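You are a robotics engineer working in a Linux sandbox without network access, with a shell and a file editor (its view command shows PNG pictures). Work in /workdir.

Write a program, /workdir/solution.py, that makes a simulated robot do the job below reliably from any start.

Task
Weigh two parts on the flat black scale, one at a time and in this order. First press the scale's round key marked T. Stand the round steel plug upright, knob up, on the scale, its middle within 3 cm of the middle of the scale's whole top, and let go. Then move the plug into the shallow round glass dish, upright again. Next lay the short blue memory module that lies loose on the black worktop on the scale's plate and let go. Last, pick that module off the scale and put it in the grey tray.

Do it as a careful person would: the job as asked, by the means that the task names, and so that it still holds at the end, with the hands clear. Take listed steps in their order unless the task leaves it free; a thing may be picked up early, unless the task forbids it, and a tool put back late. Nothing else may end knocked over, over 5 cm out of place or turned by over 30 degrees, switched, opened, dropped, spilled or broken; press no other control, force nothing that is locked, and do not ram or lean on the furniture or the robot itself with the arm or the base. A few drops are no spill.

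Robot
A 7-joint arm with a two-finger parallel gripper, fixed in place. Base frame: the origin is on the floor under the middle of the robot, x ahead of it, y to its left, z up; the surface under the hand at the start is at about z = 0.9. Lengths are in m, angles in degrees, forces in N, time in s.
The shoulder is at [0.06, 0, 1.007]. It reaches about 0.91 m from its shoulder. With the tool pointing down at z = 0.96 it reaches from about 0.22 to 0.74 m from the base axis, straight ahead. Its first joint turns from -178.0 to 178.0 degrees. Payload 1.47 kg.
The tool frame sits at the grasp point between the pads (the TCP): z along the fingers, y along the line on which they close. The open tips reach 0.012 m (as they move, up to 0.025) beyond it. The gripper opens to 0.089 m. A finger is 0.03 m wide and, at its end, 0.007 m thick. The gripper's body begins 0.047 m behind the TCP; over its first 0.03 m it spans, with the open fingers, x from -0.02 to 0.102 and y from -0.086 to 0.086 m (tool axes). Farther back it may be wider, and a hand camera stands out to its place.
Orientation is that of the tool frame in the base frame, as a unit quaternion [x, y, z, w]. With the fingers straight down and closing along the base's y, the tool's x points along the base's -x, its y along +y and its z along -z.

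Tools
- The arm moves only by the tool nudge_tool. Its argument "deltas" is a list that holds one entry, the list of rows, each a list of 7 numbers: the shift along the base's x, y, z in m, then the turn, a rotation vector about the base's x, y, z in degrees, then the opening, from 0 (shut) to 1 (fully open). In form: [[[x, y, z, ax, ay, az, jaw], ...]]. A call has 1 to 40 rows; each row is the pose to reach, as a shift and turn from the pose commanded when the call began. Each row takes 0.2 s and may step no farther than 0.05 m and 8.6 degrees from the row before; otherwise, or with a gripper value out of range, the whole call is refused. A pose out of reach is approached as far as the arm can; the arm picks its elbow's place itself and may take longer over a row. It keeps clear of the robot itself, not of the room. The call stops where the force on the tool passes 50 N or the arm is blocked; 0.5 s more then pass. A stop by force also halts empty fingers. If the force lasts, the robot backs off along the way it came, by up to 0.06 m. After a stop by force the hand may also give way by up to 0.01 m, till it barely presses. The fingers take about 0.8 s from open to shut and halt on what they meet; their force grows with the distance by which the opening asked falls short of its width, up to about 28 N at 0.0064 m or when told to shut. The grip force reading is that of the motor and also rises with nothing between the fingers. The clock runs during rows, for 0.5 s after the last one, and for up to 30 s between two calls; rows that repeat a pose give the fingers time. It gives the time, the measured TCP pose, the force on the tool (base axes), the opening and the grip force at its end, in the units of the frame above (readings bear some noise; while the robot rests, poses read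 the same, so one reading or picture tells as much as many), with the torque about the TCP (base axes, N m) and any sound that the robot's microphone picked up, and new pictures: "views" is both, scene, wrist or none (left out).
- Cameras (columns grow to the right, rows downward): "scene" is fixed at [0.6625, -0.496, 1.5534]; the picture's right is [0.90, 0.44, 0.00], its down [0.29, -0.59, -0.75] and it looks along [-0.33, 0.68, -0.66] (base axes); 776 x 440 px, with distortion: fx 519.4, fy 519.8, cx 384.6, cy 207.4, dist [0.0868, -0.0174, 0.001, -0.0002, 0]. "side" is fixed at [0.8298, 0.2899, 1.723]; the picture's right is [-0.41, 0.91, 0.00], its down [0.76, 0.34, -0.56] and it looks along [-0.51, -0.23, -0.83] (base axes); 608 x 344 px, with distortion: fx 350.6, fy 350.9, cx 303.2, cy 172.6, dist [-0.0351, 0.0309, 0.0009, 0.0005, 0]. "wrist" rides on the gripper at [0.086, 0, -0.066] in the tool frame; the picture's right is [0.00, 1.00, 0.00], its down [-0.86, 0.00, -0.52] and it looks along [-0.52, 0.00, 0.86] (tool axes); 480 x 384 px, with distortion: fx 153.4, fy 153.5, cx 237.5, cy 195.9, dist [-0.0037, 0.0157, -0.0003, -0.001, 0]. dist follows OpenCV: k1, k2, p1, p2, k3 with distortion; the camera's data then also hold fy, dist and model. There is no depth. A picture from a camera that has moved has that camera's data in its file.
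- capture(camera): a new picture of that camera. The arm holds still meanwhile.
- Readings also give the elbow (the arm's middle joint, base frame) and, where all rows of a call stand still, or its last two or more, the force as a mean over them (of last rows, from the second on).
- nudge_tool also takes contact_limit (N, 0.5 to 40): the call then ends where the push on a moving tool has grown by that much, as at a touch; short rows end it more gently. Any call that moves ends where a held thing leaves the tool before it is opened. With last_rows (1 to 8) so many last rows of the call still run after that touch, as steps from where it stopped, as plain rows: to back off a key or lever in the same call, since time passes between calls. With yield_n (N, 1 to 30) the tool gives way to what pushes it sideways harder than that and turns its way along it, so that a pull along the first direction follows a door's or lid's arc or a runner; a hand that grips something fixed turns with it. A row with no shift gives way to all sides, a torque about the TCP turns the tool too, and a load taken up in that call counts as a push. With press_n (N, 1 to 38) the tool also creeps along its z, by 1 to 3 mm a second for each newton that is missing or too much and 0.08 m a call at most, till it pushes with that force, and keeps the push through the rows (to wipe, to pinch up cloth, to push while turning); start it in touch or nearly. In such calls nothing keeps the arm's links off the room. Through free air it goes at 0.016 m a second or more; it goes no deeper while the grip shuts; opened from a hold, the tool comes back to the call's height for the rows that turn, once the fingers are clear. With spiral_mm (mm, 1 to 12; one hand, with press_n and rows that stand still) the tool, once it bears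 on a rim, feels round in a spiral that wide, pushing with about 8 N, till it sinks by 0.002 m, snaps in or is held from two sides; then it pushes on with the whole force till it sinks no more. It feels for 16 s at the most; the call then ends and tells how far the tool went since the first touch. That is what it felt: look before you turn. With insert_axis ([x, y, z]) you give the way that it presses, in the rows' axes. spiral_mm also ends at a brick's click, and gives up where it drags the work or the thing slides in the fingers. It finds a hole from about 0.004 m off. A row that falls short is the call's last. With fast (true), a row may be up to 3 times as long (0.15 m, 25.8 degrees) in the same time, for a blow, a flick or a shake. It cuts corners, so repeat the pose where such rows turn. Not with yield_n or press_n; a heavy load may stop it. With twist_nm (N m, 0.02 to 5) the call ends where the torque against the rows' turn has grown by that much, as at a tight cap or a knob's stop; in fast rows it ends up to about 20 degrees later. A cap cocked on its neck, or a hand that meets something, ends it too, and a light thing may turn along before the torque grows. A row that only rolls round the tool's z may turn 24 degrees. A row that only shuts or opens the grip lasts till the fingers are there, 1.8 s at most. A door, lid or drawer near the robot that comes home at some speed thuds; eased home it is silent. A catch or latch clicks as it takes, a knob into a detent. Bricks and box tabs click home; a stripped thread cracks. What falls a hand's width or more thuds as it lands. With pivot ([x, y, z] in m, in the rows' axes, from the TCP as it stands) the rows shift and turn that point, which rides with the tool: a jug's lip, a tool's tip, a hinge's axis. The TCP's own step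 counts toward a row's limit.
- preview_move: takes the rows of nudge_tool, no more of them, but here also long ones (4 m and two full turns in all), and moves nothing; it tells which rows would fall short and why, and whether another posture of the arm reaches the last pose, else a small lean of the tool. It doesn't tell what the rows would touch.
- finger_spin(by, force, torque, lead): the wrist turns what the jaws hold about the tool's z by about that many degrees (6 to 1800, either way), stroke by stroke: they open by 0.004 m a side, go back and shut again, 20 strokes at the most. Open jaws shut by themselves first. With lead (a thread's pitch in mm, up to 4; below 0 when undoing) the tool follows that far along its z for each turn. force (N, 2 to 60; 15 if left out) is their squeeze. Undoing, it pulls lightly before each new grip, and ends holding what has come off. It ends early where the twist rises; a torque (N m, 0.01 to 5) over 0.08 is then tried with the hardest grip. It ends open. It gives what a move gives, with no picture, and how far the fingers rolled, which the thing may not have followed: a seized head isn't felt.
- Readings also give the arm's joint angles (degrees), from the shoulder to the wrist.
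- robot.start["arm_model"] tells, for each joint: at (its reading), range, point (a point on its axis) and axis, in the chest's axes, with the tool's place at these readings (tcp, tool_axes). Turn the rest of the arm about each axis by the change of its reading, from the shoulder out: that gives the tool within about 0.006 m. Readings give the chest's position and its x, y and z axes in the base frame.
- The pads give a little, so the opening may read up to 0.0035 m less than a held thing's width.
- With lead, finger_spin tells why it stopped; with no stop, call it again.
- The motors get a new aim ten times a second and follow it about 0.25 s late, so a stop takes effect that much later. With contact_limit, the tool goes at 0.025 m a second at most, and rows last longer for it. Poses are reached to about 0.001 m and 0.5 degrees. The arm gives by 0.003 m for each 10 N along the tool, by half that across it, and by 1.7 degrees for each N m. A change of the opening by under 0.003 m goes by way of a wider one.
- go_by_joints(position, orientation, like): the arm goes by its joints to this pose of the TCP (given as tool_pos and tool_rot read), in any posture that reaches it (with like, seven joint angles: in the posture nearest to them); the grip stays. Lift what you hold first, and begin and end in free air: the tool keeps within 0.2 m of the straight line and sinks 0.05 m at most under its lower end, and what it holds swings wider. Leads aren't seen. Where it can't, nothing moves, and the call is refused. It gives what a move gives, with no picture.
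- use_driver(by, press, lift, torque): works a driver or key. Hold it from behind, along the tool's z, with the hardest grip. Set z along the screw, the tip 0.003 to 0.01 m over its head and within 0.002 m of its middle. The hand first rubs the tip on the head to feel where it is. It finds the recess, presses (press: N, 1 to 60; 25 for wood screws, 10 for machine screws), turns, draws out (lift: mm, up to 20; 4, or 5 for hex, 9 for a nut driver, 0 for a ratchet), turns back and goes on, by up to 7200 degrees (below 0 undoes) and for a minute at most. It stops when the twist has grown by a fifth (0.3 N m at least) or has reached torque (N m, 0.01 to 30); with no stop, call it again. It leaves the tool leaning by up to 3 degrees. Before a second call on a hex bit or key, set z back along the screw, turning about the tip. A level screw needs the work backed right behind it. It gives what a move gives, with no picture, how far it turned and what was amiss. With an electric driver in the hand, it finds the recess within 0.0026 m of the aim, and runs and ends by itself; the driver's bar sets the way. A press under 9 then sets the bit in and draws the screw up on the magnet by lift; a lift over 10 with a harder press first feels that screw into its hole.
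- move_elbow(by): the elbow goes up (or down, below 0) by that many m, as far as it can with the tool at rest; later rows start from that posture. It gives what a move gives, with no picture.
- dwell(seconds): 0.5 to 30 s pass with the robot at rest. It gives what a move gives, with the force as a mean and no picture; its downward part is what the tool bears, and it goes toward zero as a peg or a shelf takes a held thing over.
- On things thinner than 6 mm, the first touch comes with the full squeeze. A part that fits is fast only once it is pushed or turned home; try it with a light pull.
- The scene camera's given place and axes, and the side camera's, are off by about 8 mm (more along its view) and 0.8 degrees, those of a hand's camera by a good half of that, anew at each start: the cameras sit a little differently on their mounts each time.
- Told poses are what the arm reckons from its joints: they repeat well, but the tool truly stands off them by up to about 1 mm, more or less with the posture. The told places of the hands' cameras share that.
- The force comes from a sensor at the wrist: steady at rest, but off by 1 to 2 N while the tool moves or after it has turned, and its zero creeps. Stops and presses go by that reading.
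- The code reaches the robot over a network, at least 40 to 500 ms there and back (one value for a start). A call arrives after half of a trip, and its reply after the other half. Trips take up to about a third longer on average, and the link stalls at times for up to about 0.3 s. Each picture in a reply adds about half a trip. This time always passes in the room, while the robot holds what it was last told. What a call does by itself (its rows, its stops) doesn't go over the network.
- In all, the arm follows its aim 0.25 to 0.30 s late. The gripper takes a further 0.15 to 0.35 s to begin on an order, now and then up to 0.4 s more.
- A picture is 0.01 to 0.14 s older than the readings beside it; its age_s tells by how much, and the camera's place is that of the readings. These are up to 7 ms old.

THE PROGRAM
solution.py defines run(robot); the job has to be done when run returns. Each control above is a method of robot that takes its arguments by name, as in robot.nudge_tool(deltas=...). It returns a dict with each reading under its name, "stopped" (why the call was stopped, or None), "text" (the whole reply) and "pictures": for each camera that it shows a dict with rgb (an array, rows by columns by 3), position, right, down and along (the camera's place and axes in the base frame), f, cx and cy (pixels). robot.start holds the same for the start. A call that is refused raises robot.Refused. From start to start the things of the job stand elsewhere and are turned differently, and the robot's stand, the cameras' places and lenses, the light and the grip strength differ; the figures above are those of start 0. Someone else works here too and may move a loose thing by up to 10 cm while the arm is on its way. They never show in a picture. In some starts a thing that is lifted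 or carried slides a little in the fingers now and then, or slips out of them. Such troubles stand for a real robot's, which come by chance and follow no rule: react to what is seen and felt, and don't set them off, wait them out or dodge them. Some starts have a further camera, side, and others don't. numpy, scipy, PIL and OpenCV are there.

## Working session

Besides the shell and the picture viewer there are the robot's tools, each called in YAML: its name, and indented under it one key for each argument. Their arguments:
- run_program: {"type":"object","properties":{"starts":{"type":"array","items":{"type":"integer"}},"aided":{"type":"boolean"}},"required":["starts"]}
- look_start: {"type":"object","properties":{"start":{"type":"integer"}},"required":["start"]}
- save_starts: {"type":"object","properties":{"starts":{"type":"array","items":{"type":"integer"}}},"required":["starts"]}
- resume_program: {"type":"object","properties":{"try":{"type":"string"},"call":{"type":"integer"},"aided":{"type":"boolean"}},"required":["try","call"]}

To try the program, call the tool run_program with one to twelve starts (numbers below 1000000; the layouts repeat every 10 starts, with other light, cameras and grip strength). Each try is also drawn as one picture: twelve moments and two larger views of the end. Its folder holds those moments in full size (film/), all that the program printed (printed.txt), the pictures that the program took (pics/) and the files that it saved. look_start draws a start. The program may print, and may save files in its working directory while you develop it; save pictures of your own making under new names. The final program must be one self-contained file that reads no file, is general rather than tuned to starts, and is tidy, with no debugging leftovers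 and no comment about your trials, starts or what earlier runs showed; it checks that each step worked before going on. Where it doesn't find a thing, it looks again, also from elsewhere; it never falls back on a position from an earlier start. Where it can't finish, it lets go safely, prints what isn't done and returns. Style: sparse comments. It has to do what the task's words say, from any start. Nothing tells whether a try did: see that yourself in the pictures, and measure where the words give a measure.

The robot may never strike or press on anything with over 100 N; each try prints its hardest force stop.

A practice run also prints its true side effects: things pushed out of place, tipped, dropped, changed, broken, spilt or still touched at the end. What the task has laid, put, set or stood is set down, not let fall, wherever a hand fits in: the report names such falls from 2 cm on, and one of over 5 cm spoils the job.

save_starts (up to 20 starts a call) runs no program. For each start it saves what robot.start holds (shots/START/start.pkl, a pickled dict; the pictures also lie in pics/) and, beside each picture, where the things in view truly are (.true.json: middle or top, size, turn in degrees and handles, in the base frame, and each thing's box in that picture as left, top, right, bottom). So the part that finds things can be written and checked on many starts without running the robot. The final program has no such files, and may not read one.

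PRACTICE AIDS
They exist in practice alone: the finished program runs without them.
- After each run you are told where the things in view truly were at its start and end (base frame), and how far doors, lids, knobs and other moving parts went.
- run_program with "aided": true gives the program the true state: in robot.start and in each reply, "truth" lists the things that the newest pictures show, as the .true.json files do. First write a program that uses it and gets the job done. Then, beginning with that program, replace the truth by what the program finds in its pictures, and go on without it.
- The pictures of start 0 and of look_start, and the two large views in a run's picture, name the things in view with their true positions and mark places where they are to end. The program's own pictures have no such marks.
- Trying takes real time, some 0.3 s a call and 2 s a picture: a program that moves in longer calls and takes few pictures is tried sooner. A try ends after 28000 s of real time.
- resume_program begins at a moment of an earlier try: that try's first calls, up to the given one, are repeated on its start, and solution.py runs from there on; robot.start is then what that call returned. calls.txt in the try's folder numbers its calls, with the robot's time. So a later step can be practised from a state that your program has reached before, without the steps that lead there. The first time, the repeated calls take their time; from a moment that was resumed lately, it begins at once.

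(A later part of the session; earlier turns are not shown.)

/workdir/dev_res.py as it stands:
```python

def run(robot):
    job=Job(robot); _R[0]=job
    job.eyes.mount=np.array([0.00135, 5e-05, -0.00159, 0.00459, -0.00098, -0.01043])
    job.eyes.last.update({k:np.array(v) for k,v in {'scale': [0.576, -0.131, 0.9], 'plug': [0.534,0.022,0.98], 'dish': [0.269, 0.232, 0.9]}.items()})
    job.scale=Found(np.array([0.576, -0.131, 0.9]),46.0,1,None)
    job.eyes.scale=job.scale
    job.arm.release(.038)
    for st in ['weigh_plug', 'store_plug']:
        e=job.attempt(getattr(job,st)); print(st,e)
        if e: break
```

run_program:
  starts: [50,51,52,53,54,55,56,57,58,59]
  aided: false

```text
start 50: the program ran to its end; ended at 331 s after 152 calls; force stops 0; side effects: none; picture: runs/034_start50/film.png
truly, at the start (base frame, m): bench scale tare button middle [0.579, -0.135, 0.919], slid to -0.0 (shut 0.0, open 0.002); plug middle [0.38, 0.026, 0.913], turned -108.0 degrees; bench scale pan top [0.614, -0.022, 0.918], turned -45.0 degrees; glass dish middle [0.362, 0.291, 0.907], turned 13.0 degrees; laptop memory module middle [0.596, 0.233, 0.905], turned 117.0 degrees; laptop tray middle [0.476, 0.162, 0.916], turned 146.0 degrees; bench scale middle [0.601, -0.035, 0.909], turned -45.0 degrees; pump plug middle [0.802, -0.155, 1.07], turned -45.0 degrees; laptop memory module middle [0.516, 0.158, 0.905], turned 153.0 degrees
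truly, at the end (base frame, m): bench scale tare button middle [0.579, -0.135, 0.919], slid to -0.0 (shut 0.0, open 0.002); plug middle [0.356, 0.299, 0.917], turned -48.0 degrees; bench scale pan top [0.614, -0.022, 0.918], turned -45.0 degrees; glass dish middle [0.356, 0.298, 0.907], turned 13.0 degrees; laptop memory module middle [0.438, 0.186, 0.906], turned 146.0 degrees; laptop tray middle [0.476, 0.162, 0.916], turned 146.0 degrees; laptop memory module middle [0.516, 0.158, 0.905], turned 153.0 degrees; memory module middle [0.591, 0.254, 0.902], turned -54.0 degrees; memory module middle [0.598, 0.297, 0.901], turned -54.0 degrees; thin PTFE tubing middle [0.572, 0.393, 0.972]; flow cell middle [0.527, 0.418, 0.943], turned -66.0 degrees; luer collar middle [0.607, 0.409, 1.056], turned -38.0 degrees; thick silicone tubing middle [0.688, 0.308, 0.969]; luer collar middle [0.641, 0.394, 1.007], turned -49.0 degrees; thick silicone tubing middle [0.603, 0.425, 1.087]; thick silicone tubing middle [0.631, 0.386, 0.937]
truly, parts that move: bench scale tare button slides from 0 (shut) to 2 (open) mm: -0 at the start, -0 to 1.5 on the way, -0 at the end; white tube clamp turns from 0 (shut) to 60 (open) degrees: -0 at the start, -0 to -0 on the way, -0 at the end; tube clamp catch slides from 0 (shut) to 5 (open) mm: -0 at the start, -0 to -0 on the way, -0 at the end
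All steps are done.

start 51: the program ran to its end; ended at 290 s after 129 calls; force stops 0; side effects: none; picture: runs/034_start51/film.png
truly, at the start (base frame, m): bench scale tare button middle [0.614, -0.029, 0.919], slid to -0.0 (shut 0.0, open 0.002); plug middle [0.37, 0.174, 0.913], turned 146.0 degrees; bench scale pan top [0.649, 0.084, 0.918], turned -45.0 degrees; glass dish middle [0.209, 0.327, 0.907], turned 162.0 degrees; laptop memory module middle [0.631, 0.339, 0.905], turned 117.0 degrees; laptop tray middle [0.45, 0.293, 0.916], turned 147.0 degrees; laptop memory module middle [0.49, 0.289, 0.905], turned 154.0 degrees
truly, at the end (base frame, m): bench scale tare button middle [0.614, -0.029, 0.919], slid to -0.0 (shut 0.0, open 0.002); plug middle [0.204, 0.333, 0.917], turned 171.0 degrees; bench scale pan top [0.649, 0.084, 0.918], turned -45.0 degrees; glass dish middle [0.204, 0.332, 0.907], turned 164.0 degrees; laptop memory module middle [0.412, 0.317, 0.906], turned 146.0 degrees; laptop tray middle [0.45, 0.293, 0.916], turned 147.0 degrees; laptop memory module middle [0.49, 0.289, 0.905], turned 154.0 degrees; memory module middle [0.626, 0.36, 0.902], turned -54.0 degrees; flow cell middle [0.563, 0.524, 0.943], turned -66.0 degrees; memory module middle [0.634, 0.403, 0.901], turned -54.0 degrees; thin PTFE tubing middle [0.607, 0.499, 0.972]; memory module middle [0.458, 0.586, 0.933], turned -71.0 degrees; thick silicone tubing middle [0.638, 0.531, 1.087]; memory module middle [0.467, 0.591, 0.92], turned -71.0 degrees; memory module middle [0.442, 0.597, 0.919], turned -71.0 degrees; luer collar middle [0.647, 0.513, 1.136], turned -46.0 degrees
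truly, parts that move: bench scale tare button slides from 0 (shut) to 2 (open) mm: -0 at the start, -0 to 1.5 on the way, -0 at the end; white tube clamp turns from 0 (shut) to 60 (open) degrees: -0 at the start, -0 to -0 on the way, -0 at the end; run key slides from 0 (shut) to 2 (open) mm: -0 at the start, -0 to -0 on the way, -0 at the end; tube clamp catch slides from 0 (shut) to 5 (open) mm: -0 at the start, -0 to -0 on the way, -0 at the end
All steps are done.

start 52: the program ran to its end; ended at 333 s after 144 calls; force stops 0; side effects: none; picture: runs/034_start52/film.png
truly, at the start (base frame, m): bench scale tare button middle [0.615, -0.099, 0.919], slid to -0.0 (shut 0.0, open 0.002); plug middle [0.403, 0.038, 0.913], turned -64.0 degrees; bench scale pan top [0.649, 0.013, 0.918], turned -45.0 degrees; glass dish middle [0.352, 0.126, 0.907], turned 137.0 degrees; laptop memory module middle [0.631, 0.268, 0.905], turned 117.0 degrees; laptop tray middle [0.425, 0.241, 0.916], turned -45.0 degrees; bench scale middle [0.636, 0.0, 0.909], turned -45.0 degrees
truly, at the end (base frame, m): bench scale tare button middle [0.615, -0.099, 0.919], slid to -0.0 (shut 0.0, open 0.002); plug middle [0.346, 0.133, 0.917], turned -9.0 degrees; bench scale pan top [0.649, 0.013, 0.918], turned -45.0 degrees; glass dish middle [0.346, 0.133, 0.907], turned 138.0 degrees; laptop memory module middle [0.453, 0.215, 0.906], turned 134.0 degrees; laptop tray middle [0.425, 0.241, 0.916], turned -45.0 degrees; laptop memory module middle [0.386, 0.253, 0.905], turned -38.0 degrees; flow cell middle [0.563, 0.453, 0.943], turned -66.0 degrees; memory module middle [0.627, 0.29, 0.902], turned -54.0 degrees; thin PTFE tubing middle [0.607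, 0.428, 0.972]; memory module middle [0.634, 0.332, 0.901], turned -54.0 degrees; memory module middle [0.458, 0.515, 0.933], turned -71.0 degrees; memory module middle [0.467, 0.521, 0.92], turned -71.0 degrees; memory module middle [0.442, 0.527, 0.919], turned -71.0 degrees; memory module middle [0.429, 0.531, 0.919], turned -71.0 degrees; white vent plug middle [0.537, 0.535, 1.034], turned -45.0 degrees
truly, parts that move: bench scale tare button slides from 0 (shut) to 2 (open) mm: -0 at the start, -0 to 1.5 on the way, -0 at the end; white tube clamp turns from 0 (shut) to 60 (open) degrees: -0 at the start, -0 to -0 on the way, -0 at the end; pump power switch turns from -14 (shut) to 14 (open) degrees: 14 at the start, 14 to 14 on the way, 14 at the end; tube clamp catch slides from 0 (shut) to 5 (open) mm: -0 at the start, -0 to -0 on the way, -0 at the end
All steps are done.

start 53: the program ran to its end; ended at 286 s after 129 calls; force stops 0; side effects: none; picture: runs/034_start53/film.png
truly, at the start (base frame, m): bench scale tare button middle [0.65, -0.064, 0.919], slid to -0.0 (shut 0.0, open 0.002); plug middle [0.501, 0.059, 0.913], turned -129.0 degrees; bench scale pan top [0.684, 0.048, 0.918], turned -45.0 degrees; glass dish middle [0.334, 0.26, 0.907], turned -64.0 degrees; laptop memory module middle [0.666, 0.304, 0.905], turned 117.0 degrees; laptop tray middle [0.516, 0.219, 0.916], turned -45.0 degrees; laptop memory module middle [0.478, 0.231, 0.905], turned -38.0 degrees; bench scale middle [0.672, 0.036, 0.909], turned -45.0 degrees
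truly, at the end (base frame, m): bench scale tare button middle [0.65, -0.064, 0.919], slid to -0.0 (shut 0.0, open 0.002); plug middle [0.329, 0.265, 0.917], turned -80.0 degrees; bench scale pan top [0.684, 0.048, 0.918], turned -45.0 degrees; glass dish middle [0.329, 0.265, 0.907], turned -64.0 degrees; laptop memory module middle [0.546, 0.188, 0.906], turned 135.0 degrees; laptop tray middle [0.516, 0.219, 0.916], turned -45.0 degrees; laptop memory module middle [0.478, 0.231, 0.905], turned -38.0 degrees; memory module middle [0.661, 0.325, 0.902], turned -55.0 degrees; memory module middle [0.669, 0.368, 0.901], turned -54.0 degrees; thin PTFE tubing middle [0.642, 0.464, 0.972]; flow cell middle [0.598, 0.489, 0.943], turned -66.0 degrees; luer socket middle [0.676, 0.474, 1.048], turned -38.0 degrees; luer collar middle [0.678, 0.479, 1.056], turned -38.0 degrees; thick silicone tubing middle [0.758, 0.379, 0.969]; bench scale middle [0.672, 0.036, 0.909], turned -45.0 degrees; luer collar middle [0.711, 0.465, 1.007], turned -49.0 degrees
truly, parts that move: bench scale tare button slides from 0 (shut) to 2 (open) mm: -0 at the start, -0 to 1.5 on the way, -0 at the end; white tube clamp turns from 0 (shut) to 60 (open) degrees: -0 at the start, -0 to -0 on the way, -0 at the end; right reagent cupboard door turns from 0 (shut) to 108 (open) degrees: 0 at the start, 0 to 0 on the way, 0 at the end; tube clamp catch slides from 0 (shut) to 5 (open) mm: -0 at the start, -0 to -0 on the way, -0 at the end; run key slides from 0 (shut) to 2 (open) mm: -0 at the start, -0 to -0 on the way, -0 at the end; reverse key slides from 0 (shut) to 2 (open) mm: -0 at the start, -0 to -0 on the way, -0 at the end
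All steps are done.

start 54: the program ran to its end; ended at 304 s after 126 calls; force stops 0; side effects: none; picture: runs/034_start54/film.png
truly, at the start (base frame, m): bench scale tare button middle [0.615, -0.17, 0.919], slid to -0.0 (shut 0.0, open 0.002); plug middle [0.418, -0.019, 0.913], turned 57.0 degrees; bench scale pan top [0.649, -0.058, 0.918], turned -45.0 degrees; glass dish middle [0.268, 0.231, 0.907], turned -164.0 degrees; laptop memory module middle [0.631, 0.198, 0.905], turned 117.0 degrees; laptop tray middle [0.496, 0.127, 0.916], turned -26.0 degrees; laptop memory module middle [0.455, 0.126, 0.905], turned -19.0 degrees; bench scale middle [0.636, -0.07, 0.909], turned -45.0 degrees; memory module middle [0.63, 0.221, 0.902], turned -54.0 degrees; memory module middle [0.634, 0.262, 0.901], turned -54.0 degrees; thin PTFE tubing middle [0.607, 0.358, 0.972]; flow cell middle [0.563, 0.383, 0.943], turned -66.0 degrees; luer socket middle [0.64, 0.368, 1.048], turned -38.0 degrees; luer collar middle [0.647, 0.372, 1.136], turned -46.0 degrees; luer socket middle [0.65, 0.371, 1.145], turned -46.0 degrees; luer collar middle [0.642, 0.373, 1.056], turned -38.0 degrees
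truly, at the end (base frame, m): bench scale tare button middle [0.615, -0.17, 0.919], slid to -0.0 (shut 0.0, open 0.002); plug middle [0.263, 0.236, 0.917], turned 114.0 degrees; bench scale pan top [0.649, -0.058, 0.918], turned -45.0 degrees; glass dish middle [0.263, 0.236, 0.907], turned -166.0 degrees; laptop memory module middle [0.531, 0.109, 0.906], turned 154.0 degrees; laptop tray middle [0.496, 0.127, 0.916], turned -26.0 degrees; laptop memory module middle [0.455, 0.126, 0.905], turned -19.0 degrees; memory module middle [0.626, 0.219, 0.901], turned -54.0 degrees; memory module middle [0.634, 0.262, 0.901], turned -54.0 degrees; thin PTFE tubing middle [0.607, 0.358, 0.972]; flow cell middle [0.563, 0.383, 0.943], turned -66.0 degrees; luer socket middle [0.64, 0.368, 1.048], turned -38.0 degrees; luer collar middle [0.642, 0.373, 1.056], turned -38.0 degrees; thick silicone tubing middle [0.723, 0.273, 0.969]; luer collar middle [0.676, 0.359, 1.007], turned -49.0 degrees; thick silicone tubing middle [0.638, 0.39, 1.087]
truly, parts that move: bench scale tare button slides from 0 (shut) to 2 (open) mm: -0 at the start, -0 to 1.5 on the way, -0 at the end; white tube clamp turns from 0 (shut) to 60 (open) degrees: -0 at the start, -0 to -0 on the way, -0 at the end; pump rotor turns from 0 (shut) to 360 (open) degrees: -0 at the start, -0 to -0 on the way, -0 at the end; right reagent cupboard door turns from 0 (shut) to 108 (open) degrees: 0 at the start, 0 to 0 on the way, 0 at the end; tube clamp catch slides from 0 (shut) to 5 (open) mm: -0 at the start, -0 to -0 on the way, -0 at the end
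All steps are done.

start 55: the program ran to its end; ended at 410 s after 170 calls; force stops 0; side effects: none; picture: runs/034_start55/film.png
truly, at the start (base frame, m): bench scale tare button middle [0.579, -0.135, 0.919], slid to -0.0 (shut 0.0, open 0.002); plug middle [0.344, 0.025, 0.913], turned -91.0 degrees; bench scale pan top [0.614, -0.022, 0.918], turned -45.0 degrees; glass dish middle [0.237, 0.269, 0.907], turned 66.0 degrees; laptop memory module middle [0.596, 0.233, 0.905], turned 117.0 degrees; laptop tray middle [0.466, 0.142, 0.916], turned 107.0 degrees; thick silicone tubing middle [0.603, 0.425, 1.087]; thin PTFE tubing middle [0.682, 0.373, 1.154]; white vent plug middle [0.502, 0.5, 1.034], turned -45.0 degrees; luer collar middle [0.596, 0.471, 1.078], turned -100.0 degrees; laptop memory module middle [0.494, 0.114, 0.905], turned 114.0 degrees; blue ported cap middle [0.512, 0.501, 0.976], turned -45.0 degrees; flow cell middle [0.527, 0.418, 0.943], turned -66.0 degrees; white vent plug middle [0.589, 0.452, 1.008], turned -45.0 degrees; white vent plug middle [0.459, 0.53, 1.014], turned -45.0 degrees; bluish PTFE tubing middle [0.462, 0.554, 1.057]
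truly, at the end (base frame, m): bench scale tare button middle [0.579, -0.135, 0.919], slid to -0.0 (shut 0.0, open 0.002); plug middle [0.211, 0.291, 0.917], turned -44.0 degrees; bench scale pan top [0.614, -0.022, 0.918], turned -45.0 degrees; glass dish middle [0.211, 0.291, 0.907], turned 68.0 degrees; laptop memory module middle [0.454, 0.187, 0.906], turned 108.0 degrees; laptop tray middle [0.466, 0.142, 0.916], turned 107.0 degrees; laptop memory module middle [0.494, 0.114, 0.905], turned 114.0 degrees; memory module middle [0.591, 0.254, 0.902], turned -54.0 degrees; memory module middle [0.598, 0.297, 0.901], turned -54.0 degrees; thick silicone tubing middle [0.688, 0.308, 0.969]; flow cell middle [0.527, 0.418, 0.943], turned -66.0 degrees; bench scale middle [0.601, -0.035, 0.909], turned -45.0 degrees; thick silicone tubing middle [0.631, 0.386, 0.937]; thick silicone tubing middle [0.603, 0.425, 1.087]; white vent plug middle [0.589, 0.452, 1.008], turned -45.0 degrees; white tube clamp middle [0.719, 0.339, 0.988], turned to -0.0 degrees (shut 0.0, open 60.0)
truly, parts that move: bench scale tare button slides from 0 (shut) to 2 (open) mm: -0 at the start, -0 to 1.5 on the way, -0 at the end; white tube clamp turns from 0 (shut) to 60 (open) degrees: -0 at the start, -0 to -0 on the way, -0 at the end; tube clamp catch slides from 0 (shut) to 5 (open) mm: -0 at the start, -0 to -0 on the way, -0 at the end; pump power switch turns from -14 (shut) to 14 (open) degrees: 14 at the start, 14 to 14 on the way, 14 at the end; run key slides from 0 (shut) to 2 (open) mm: -0 at the start, -0 to -0 on the way, -0 at the end
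All steps are done.

start 56: the program ran to its end; ended at 286 s after 128 calls; force stops 0; side effects: none; picture: runs/034_start56/film.png
truly, at the start (base frame, m): bench scale tare button middle [0.65, -0.064, 0.919], slid to -0.0 (shut 0.0, open 0.002); plug middle [0.428, 0.079, 0.913], turned 144.0 degrees; bench scale pan top [0.684, 0.048, 0.918], turned -45.0 degrees; glass dish middle [0.291, 0.235, 0.907], turned -8.0 degrees; laptop memory module middle [0.666, 0.304, 0.905], turned 117.0 degrees; laptop tray middle [0.516, 0.219, 0.916], turned -45.0 degrees; bench scale middle [0.672, 0.036, 0.909], turned -45.0 degrees
truly, at the end (base frame, m): bench scale tare button middle [0.65, -0.064, 0.919], slid to -0.0 (shut 0.0, open 0.002); plug middle [0.285, 0.242, 0.917], turned -174.0 degrees; bench scale pan top [0.684, 0.048, 0.918], turned -45.0 degrees; glass dish middle [0.285, 0.242, 0.907], turned -7.0 degrees; laptop memory module middle [0.546, 0.188, 0.906], turned 136.0 degrees; laptop tray middle [0.516, 0.219, 0.916], turned -45.0 degrees; laptop memory module middle [0.478, 0.231, 0.905], turned -38.0 degrees; memory module middle [0.662, 0.325, 0.901], turned -54.0 degrees; memory module middle [0.669, 0.368, 0.901], turned -54.0 degrees; thin PTFE tubing middle [0.642, 0.464, 0.972]; flow cell middle [0.598, 0.489, 0.943], turned -66.0 degrees; luer socket middle [0.676, 0.474, 1.048], turned -38.0 degrees; luer collar middle [0.678, 0.479, 1.056], turned -38.0 degrees; thick silicone tubing middle [0.758, 0.379, 0.969]; bench scale middle [0.672, 0.036, 0.909], turned -45.0 degrees; luer collar middle [0.711, 0.465, 1.007], turned -49.0 degrees
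truly, parts that move: bench scale tare button slides from 0 (shut) to 2 (open) mm: -0 at the start, -0 to 1.5 on the way, -0 at the end; white tube clamp turns from 0 (shut) to 60 (open) degrees: -0 at the start, -0 to -0 on the way, -0 at the end; pump power switch turns from -14 (shut) to 14 (open) degrees: 14 at the start, 14 to 14 on the way, 14 at the end; tube clamp catch slides from 0 (shut) to 5 (open) mm: -0 at the start, -0 to -0 on the way, -0 at the end
All steps are done.

start 57: the program ran to its end; ended at 297 s after 129 calls; force stops 0; side effects: none; picture: runs/034_start57/film.png
truly, at the start (base frame, m): bench scale tare button middle [0.614, -0.029, 0.919], slid to -0.0 (shut 0.0, open 0.002); plug middle [0.27, 0.231, 0.913], turned 132.0 degrees; bench scale pan top [0.649, 0.084, 0.918], turned -45.0 degrees; glass dish middle [0.389, 0.401, 0.907], turned 145.0 degrees; laptop memory module middle [0.631, 0.339, 0.905], turned 117.0 degrees; laptop tray middle [0.481, 0.255, 0.916], turned -45.0 degrees; bench scale middle [0.636, 0.071, 0.909], turned -45.0 degrees
truly, at the end (base frame, m): bench scale tare button middle [0.614, -0.029, 0.919], slid to -0.0 (shut 0.0, open 0.002); plug middle [0.386, 0.406, 0.917], turned 136.0 degrees; bench scale pan top [0.649, 0.084, 0.918], turned -45.0 degrees; glass dish middle [0.386, 0.406, 0.907], turned 147.0 degrees; laptop memory module middle [0.514, 0.226, 0.906], turned 136.0 degrees; laptop tray middle [0.481, 0.255, 0.916], turned -45.0 degrees; laptop memory module middle [0.442, 0.267, 0.905], turned -38.0 degrees; memory module middle [0.626, 0.36, 0.902], turned -55.0 degrees; memory module middle [0.634, 0.403, 0.901], turned -54.0 degrees; thin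 PTFE tubing middle [0.607, 0.499, 0.972]; flow cell middle [0.563, 0.524, 0.943], turned -66.0 degrees; luer socket middle [0.64, 0.51, 1.048], turned -38.0 degrees; luer collar middle [0.642, 0.515, 1.056], turned -38.0 degrees; thick silicone tubing middle [0.723, 0.414, 0.969]; bench scale middle [0.636, 0.071, 0.909], turned -45.0 degrees; luer collar middle [0.676, 0.5, 1.007], turned -49.0 degrees
truly, parts that move: bench scale tare button slides from 0 (shut) to 2 (open) mm: -0 at the start, -0 to 1.5 on the way, -0 at the end; white tube clamp turns from 0 (shut) to 60 (open) degrees: -0 at the start, -0 to -0 on the way, -0 at the end; tube clamp catch slides from 0 (shut) to 5 (open) mm: -0 at the start, -0 to -0 on the way, -0 at the end; run key slides from 0 (shut) to 2 (open) mm: -0 at the start, -0 to -0 on the way, -0 at the end
All steps are done.

start 58: the program ran to its end; ended at 363 s after 144 calls; force stops 0; side effects: none; picture: runs/034_start58/film.png
truly, at the start (base frame, m): bench scale tare button middle [0.685, -0.099, 0.919], slid to -0.0 (shut 0.0, open 0.002); plug middle [0.485, 0.05, 0.913], turned -34.0 degrees; bench scale pan top [0.72, 0.013, 0.918], turned -45.0 degrees; glass dish middle [0.251, 0.292, 0.907], turned -13.0 degrees; laptop memory module middle [0.702, 0.268, 0.905], turned 117.0 degrees; laptop tray middle [0.522, 0.214, 0.916], turned -40.0 degrees; laptop memory module middle [0.483, 0.223, 0.905], turned -33.0 degrees; memory module middle [0.528, 0.516, 0.933], turned -71.0 degrees; memory module middle [0.5, 0.531, 0.919], turned -71.0 degrees; memory module middle [0.513, 0.527, 0.919], turned -71.0 degrees; memory module middle [0.538, 0.521, 0.92], turned -71.0 degrees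; slotted board rack middle [0.524, 0.529, 0.915], turned -71.0 degrees; white vent plug middle [0.565, 0.565, 1.014], turned -45.0 degrees; white vent plug middle [0.608, 0.535, 1.034], turned -45.0 degrees; flow cell middle [0.633, 0.453, 0.943], turned -66.0 degrees; memory module middle [0.541, 0.546, 0.919], turned -71.0 degrees
truly, at the end (base frame, m): bench scale tare button middle [0.685, -0.099, 0.919], slid to -0.0 (shut 0.0, open 0.002); plug middle [0.242, 0.302, 0.917], turned 6.0 degrees; bench scale pan top [0.72, 0.013, 0.918], turned -45.0 degrees; glass dish middle [0.242, 0.302, 0.907], turned -12.0 degrees; laptop memory module middle [0.553, 0.185, 0.906], turned 140.0 degrees; laptop tray middle [0.522, 0.214, 0.916], turned -40.0 degrees; laptop memory module middle [0.483, 0.223, 0.905], turned -33.0 degrees; memory module middle [0.697, 0.29, 0.901], turned -54.0 degrees; memory module middle [0.705, 0.332, 0.901], turned -54.0 degrees; thin PTFE tubing middle [0.678, 0.429, 0.972]; flow cell middle [0.633, 0.453, 0.943], turned -66.0 degrees; luer socket middle [0.711, 0.439, 1.048], turned -38.0 degrees; luer collar middle [0.713, 0.444, 1.056], turned -38.0 degrees; memory module middle [0.528, 0.516, 0.933], turned -71.0 degrees; thick silicone tubing middle [0.709, 0.461, 1.087]; luer collar middle [0.747, 0.43, 1.007], turned -49.0 degrees
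truly, parts that move: bench scale tare button slides from 0 (shut) to 2 (open) mm: -0 at the start, -0 to 1.5 on the way, -0 at the end; white tube clamp turns from 0 (shut) to 60 (open) degrees: -0 at the start, -0 to -0 on the way, -0 at the end; pump power switch turns from -14 (shut) to 14 (open) degrees: 14 at the start, 14 to 14 on the way, 14 at the end; right reagent cupboard door turns from 0 (shut) to 108 (open) degrees: 0 at the start, 0 to 0 on the way, 0 at the end; tube clamp catch slides from 0 (shut) to 5 (open) mm: -0 at the start, -0 to -0 on the way, -0 at the end; run key slides from 0 (shut) to 2 (open) mm: -0 at the start, -0 to -0 on the way, -0 at the end
All steps are done.

start 59: the program ran to its end; ended at 477 s after 199 calls; force stops 0; side effects: none; picture: runs/034_start59/film.png
truly, at the start (base frame, m): bench scale tare button middle [0.579, -0.135, 0.919], slid to -0.0 (shut 0.0, open 0.002); plug middle [0.338, 0.03, 0.913], turned 30.0 degrees; bench scale pan top [0.614, -0.022, 0.918], turned -45.0 degrees; glass dish middle [0.137, 0.232, 0.907], turned 40.0 degrees; laptop memory module middle [0.596, 0.233, 0.905], turned 117.0 degrees; laptop tray middle [0.445, 0.149, 0.916], turned -45.0 degrees; laptop memory module middle [0.407, 0.161, 0.905], turned -38.0 degrees; luer collar middle [0.612, 0.407, 1.136], turned -46.0 degrees; thick silicone tubing middle [0.603, 0.425, 1.087]; thin PTFE tubing middle [0.572, 0.393, 0.972]; flow cell middle [0.527, 0.418, 0.943], turned -66.0 degrees; white vent plug middle [0.502, 0.5, 1.034], turned -45.0 degrees; blue ported cap middle [0.512, 0.501, 0.976], turned -45.0 degrees; memory module middle [0.422, 0.48, 0.933], turned -71.0 degrees; luer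 collar middle [0.596, 0.471, 1.078], turned -100.0 degrees; white vent plug middle [0.459, 0.53, 1.014], turned -45.0 degrees
truly, at the end (base frame, m): bench scale tare button middle [0.579, -0.135, 0.919], slid to -0.0 (shut 0.0, open 0.002); plug middle [0.13, 0.237, 0.917], turned 79.0 degrees; bench scale pan top [0.614, -0.022, 0.918], turned -45.0 degrees; glass dish middle [0.13, 0.236, 0.907], turned 38.0 degrees; laptop memory module middle [0.454, 0.151, 0.907], turned 105.0 degrees; laptop tray middle [0.445, 0.149, 0.916], turned -45.0 degrees; laptop memory module middle [0.407, 0.161, 0.905], turned -38.0 degrees; memory module middle [0.591, 0.255, 0.902], turned -54.0 degrees; memory module middle [0.598, 0.297, 0.901], turned -54.0 degrees; thin PTFE tubing middle [0.572, 0.393, 0.972]; flow cell middle [0.527, 0.418, 0.943], turned -66.0 degrees; thick silicone tubing middle [0.688, 0.308, 0.969]; bench scale middle [0.601, -0.035, 0.909], turned -45.0 degrees; thick silicone tubing middle [0.631, 0.386, 0.937]; luer collar middle [0.641, 0.394, 1.007], turned -49.0 degrees; luer socket middle [0.644, 0.395, 1.016], turned -49.0 degrees
truly, parts that move: bench scale tare button slides from 0 (shut) to 2 (open) mm: -0 at the start, -0 to 1.5 on the way, -0 at the end; white tube clamp turns from 0 (shut) to 60 (open) degrees: -0 at the start, -0 to -0 on the way, -0 at the end; left reagent cupboard door turns from 0 (shut) to 108 (open) degrees: 0 at the start, 0 to 0 on the way, 0 at the end; tube clamp catch slides from 0 (shut) to 5 (open) mm: -0 at the start, -0 to -0 on the way, -0 at the end
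All steps are done.
```

```bash
cd /workdir && for s in 50 51 52 53 54 55 56 57 58 59; do echo "== $s: $(wc -l < runs/034_start$s/calls.txt) lines"; grep -n -i -E "left the|slip|thud|fell|dwell" runs/034_start$s/calls.txt | cut -c1-220; done; ls runs/034_start59; head -20 runs/034_start59/calls.txt | cut -c1-250
```

```text
== 50: 152 lines
40:40 95.0 s dwell
90:90 208.8 s dwell
120:120 264.7 s dwell
== 51: 129 lines
41:41 98.2 s dwell
97:97 221.7 s dwell
== 52: 144 lines
35:35 87.1 s dwell
57:57 132.9 s dwell
112:112 262.2 s dwell
== 53: 129 lines
41:41 97.8 s dwell
97:97 220.9 s dwell
== 54: 126 lines
39:39 101.3 s dwell
94:94 234.8 s dwell
== 55: 170 lines
41:41 105.6 s dwell
138:138 338.1 s dwell
== 56: 128 lines
41:41 96.4 s dwell
96:96 221.1 s dwell
== 57: 129 lines
41:41 100.1 s dwell
97:97 228.1 s dwell
== 58: 144 lines
53:53 140.6 s dwell
112:112 287.4 s dwell
== 59: 199 lines
41:41 110.6 s dwell
96:96 251.6 s dwell
117:117 298.3 s dwell
142:142 353.7 s dwell
194:194 468.5 s dwell
calls.txt
film
film.png
pics
printed.txt
solution.py
1 5.7 s go_by_joints
2 7.6 s nudge_tool
3 10.5 s nudge_tool
4 11.1 s capture
5 11.7 s capture
6 14.3 s nudge_tool
7 16.9 s nudge_tool
8 19.4 s nudge_tool
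9 24.5 s nudge_tool
10 27.9 s nudge_tool
11 29.2 s nudge_tool
12 30.6 s nudge_tool
13 34.5 s nudge_tool
14 38.7 s nudge_tool
15 41.5 s nudge_tool
16 45.4 s nudge_tool
17 48.6 s nudge_tool
18 49.7 s nudge_tool
19 51.9 s nudge_tool
20 58.1 s nudge_tool
```

View /workdir/runs/034_start59/film.png

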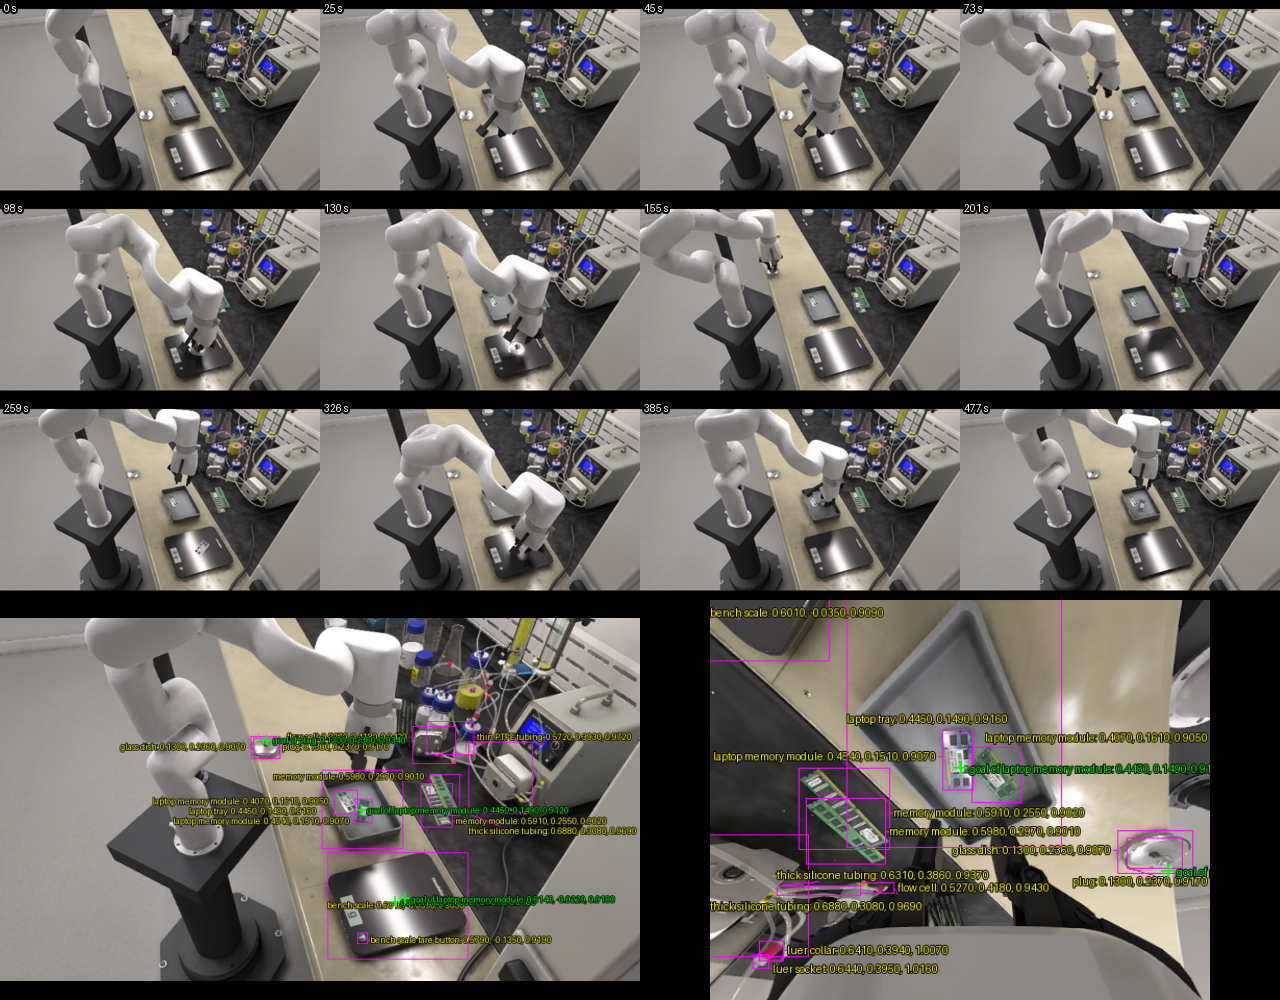

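View /workdir/runs/034_start55/film.png

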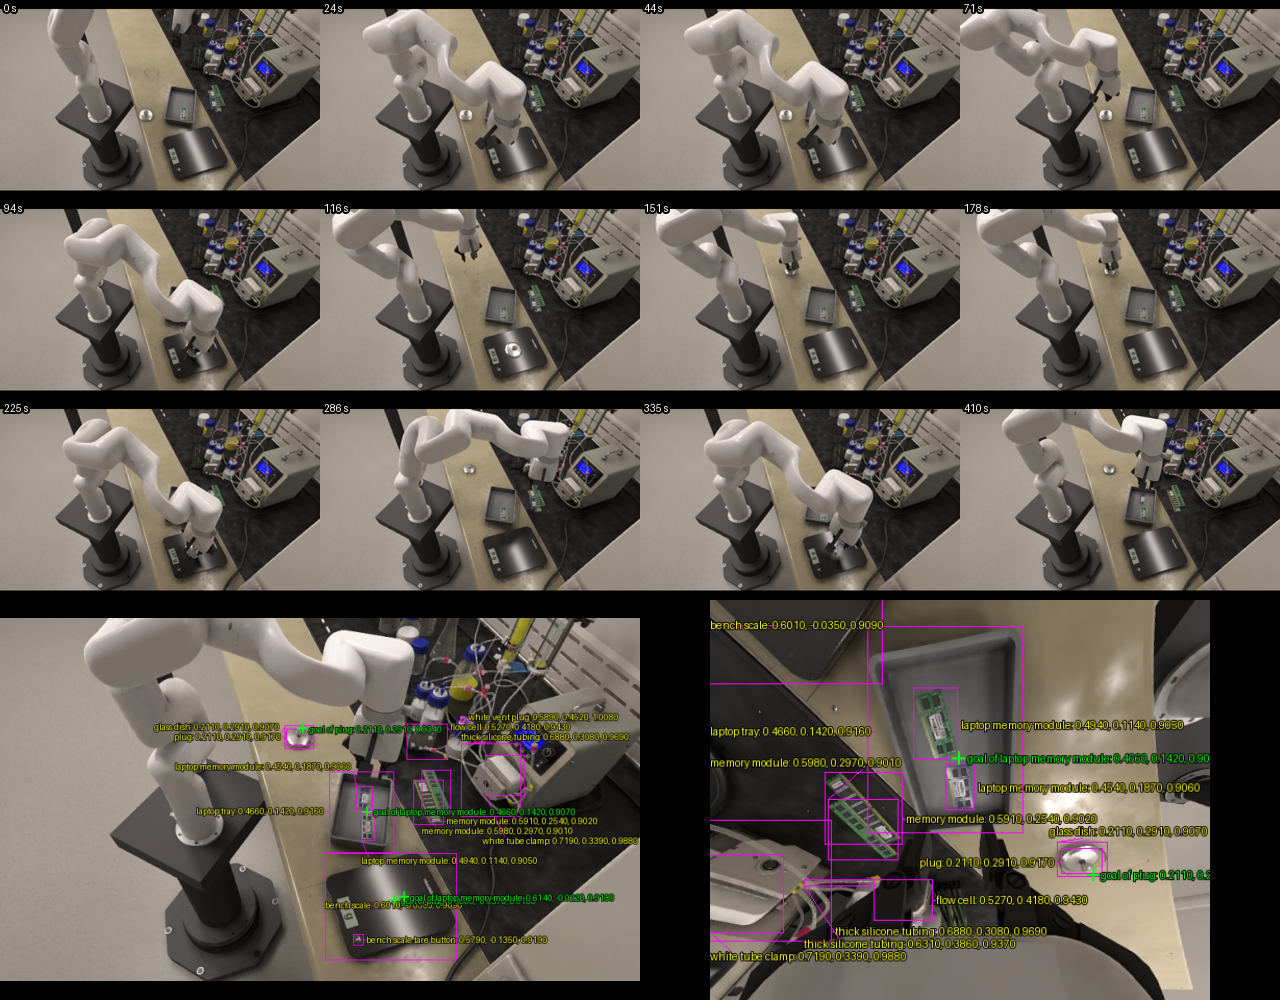

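```bash
cd /workdir; cat build.sh; cat lg.sh; cat mkres.py; sed -n 40,112p runs/034_start55/calls.txt | tr '\n' ';'; ls runs/034_start55/pics | tr '\n' ' '
```

```text
#!/bin/bash
# build.sh        -> final solution.py ; build.sh dev [more patches] -> with logging
cd /workdir; cat head.py arm.py cam.py vision.py job.py > solution.py
if [ "$1" = dev ]; then shift; cat dev_log.py "$@" >> solution.py; fi
python -m pyflakes solution.py 2>/dev/null; python -c "import ast;ast.parse(open('solution.py').read())"; wc -l solution.py
#!/bin/bash
# lg.sh RUN : compact stats of the dev logs of a run
cd /workdir; python - "$@" <<'PY'
import sys,re,glob,collections
for pre in sys.argv[1:]:
  for f in sorted(glob.glob(f'runs/{pre}_start*/log.txt')):
    S=collections.defaultdict(list); E=collections.defaultdict(list); ev=[]; step=''
    for l in open(f):
        m=re.search(r'find (\w+).* s(-?[\d.]+) d(\d+) ?(?:err ([\d.]+))?',l)
        if m:
            S[m[1]].append(float(m[2]))
            if m[4] and step!='get_ready': E[m[1]].append(float(m[4]))
            if int(m[3])>25: ev.append(f'{step}:{m[1]} aside {m[3]} s{m[2]}')
        if 'STEP' in l: step=l.split()[-1]
        if re.search('MISS|SLIP|DROP|FAIL|SHORT',l): ev.append(step+':'+l.strip()[:70])
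        if 'mount' in l: ev.append('cal'+l.split()[-1])
    print(f.split('/')[1],' '.join(f"{k[:4]} {min(v):.2f}"+(f"/{max(E[k]):.0f}mm" if E[k] else '') for k,v in S.items()),ev)
PY
# mkres.py RUNDIR TIME step... : writes dev_res.py (resume patch) and prints the call number
import sys,re
run,t=sys.argv[1],float(sys.argv[2]); steps=sys.argv[3:]
last={}; mount=None; scale=None
for l in open(f'runs/{run}/log.txt'):
    m=re.match(r'\[(\d+)\]',l)
    if not m: continue
    if 'mount' in l: mount=l[l.index('[',2):l.rindex(']')+1]
    f=re.search(r'find (\w+) \[(.*?)\] y(-?\d+)',l)
    if f and f[1]!='display' and (float(m[1])<=t or f[1]=='module' and 'after' not in last):
        last[f[1]]=[float(x) for x in f[2].split()]
        if f[1]=='module' and float(m[1])>t: last['after']=1
        if f[1]=='scale': scale=(last['scale'],float(f[3]))
last.pop('after',0)
call=max(int(l.split()[0]) for l in open(f'runs/{run}/calls.txt') if l[0].isdigit() and float(l.split()[1])<=t)
open('dev_res.py','w').write(f'''
def run(robot):
    job=Job(robot); _R[0]=job
    job.eyes.mount=np.array({mount})
    job.eyes.last.update({{k:np.array(v) for k,v in {last}.items()}})
    job.scale=Found(np.array({scale[0]}),{scale[1]},1,None)
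    job.eyes.scale=job.scale
    job.arm.release(.038)
    for st in {steps}:
        e=job.attempt(getattr(job,st)); print(st,e)
        if e: break
''')
print(call,last)
40 102.8 s nudge_tool;41 105.6 s dwell;42 107.0 s nudge_tool;43 109.2 s nudge_tool;44 115.8 s nudge_tool;45 120.2 s nudge_tool;46 121.7 s nudge_tool;47 123.0 s nudge_tool;48 124.7 s nudge_tool;49 127.5 s nudge_tool;50 131.9 s nudge_tool;51 133.0 s nudge_tool;52 134.6 s nudge_tool;53 136.3 s nudge_tool;54 137.6 s nudge_tool;55 139.6 s nudge_tool;56 143.1 s nudge_tool;57 144.7 s nudge_tool;58 146.8 s nudge_tool;59 150.8 s nudge_tool;60 151.9 s nudge_tool;61 153.3 s nudge_tool;62 156.7 s nudge_tool;63 159.0 s nudge_tool;64 161.9 s nudge_tool;65 165.2 s nudge_tool;66 167.8 s nudge_tool;67 169.8 s nudge_tool;68 171.7 s nudge_tool;69 173.5 s nudge_tool;70 178.5 s nudge_tool;71 180.5 s nudge_tool;72 183.3 s nudge_tool;73 186.8 s nudge_tool;74 188.2 s nudge_tool;75 189.4 s nudge_tool;76 193.2 s nudge_tool;77 196.0 s nudge_tool;78 198.0 s nudge_tool;79 199.8 s nudge_tool;80 201.4 s nudge_tool;81 203.2 s nudge_tool;82 205.0 s nudge_tool;83 209.0 s nudge_tool;84 213.3 s nudge_tool;85 214.9 s nudge_tool;86 216.3 s nudge_tool;87 217.9 s nudge_tool;88 220.7 s nudge_tool;89 224.9 s nudge_tool;90 226.0 s nudge_tool;91 227.4 s nudge_tool;92 229.0 s nudge_tool;93 230.3 s nudge_tool;94 232.5 s nudge_tool;95 236.1 s nudge_tool;96 237.7 s nudge_tool;97 239.8 s nudge_tool;98 242.0 s nudge_tool;99 243.1 s nudge_tool;100 244.5 s nudge_tool;101 247.9 s nudge_tool;102 250.2 s nudge_tool;103 253.3 s nudge_tool;104 255.4 s nudge_tool;105 257.9 s nudge_tool;106 262.9 s nudge_tool;107 265.9 s nudge_tool;108 267.3 s nudge_tool;109 268.9 s nudge_tool;110 270.2 s nudge_tool;111 271.6 s nudge_tool;112 276.5 s nudge_tool;000_scene.json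 000_scene.png 000_side.json 000_side.png 000_wrist.json 000_wrist.png 004_wrist.json 004_wrist.png 005_scene.json 005_scene.png 006_side.json 006_side.png 007_wrist.json 007_wrist.png 008_wrist.json 008_wrist.png 010_wrist.json 010_wrist.png 011_wrist.json 011_wrist.png 014_wrist.json 014_wrist.png 017_wrist.json 017_wrist.png 018_wrist.json 018_wrist.png 020_wrist.json 020_wrist.png 021_wrist.json 021_wrist.png 030_wrist.json 030_wrist.png 031_wrist.json 031_wrist.png 033_wrist.json 033_wrist.png 036_wrist.json 036_wrist.png 058_wrist.json 058_wrist.png 059_wrist.json 059_wrist.png 060_wrist.json 060_wrist.png 062_wrist.json 062_wrist.png 064_wrist.json 064_wrist.png 076_wrist.json 076_wrist.png 109_wrist.json 109_wrist.png 110_wrist.json 110_wrist.png 113_wrist.json 113_wrist.png 123_wrist.json 123_wrist.png 142_wrist.json 142_wrist.png 143_wrist.json 143_wrist.png 144_wrist.json 144_wrist.png 145_wrist.json 145_wrist.png 149_wrist.json 149_wrist.png 174_wrist.json 174_wrist.png 175_wrist.json 175_wrist.png 176_wrist.json 176_wrist.png 177_wrist.json 177_wrist.png 180_wrist.json 180_wrist.png 198_wrist.json 198_wrist.png 207_wrist.json 207_wrist.png 208_wrist.json 208_wrist.png 
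```

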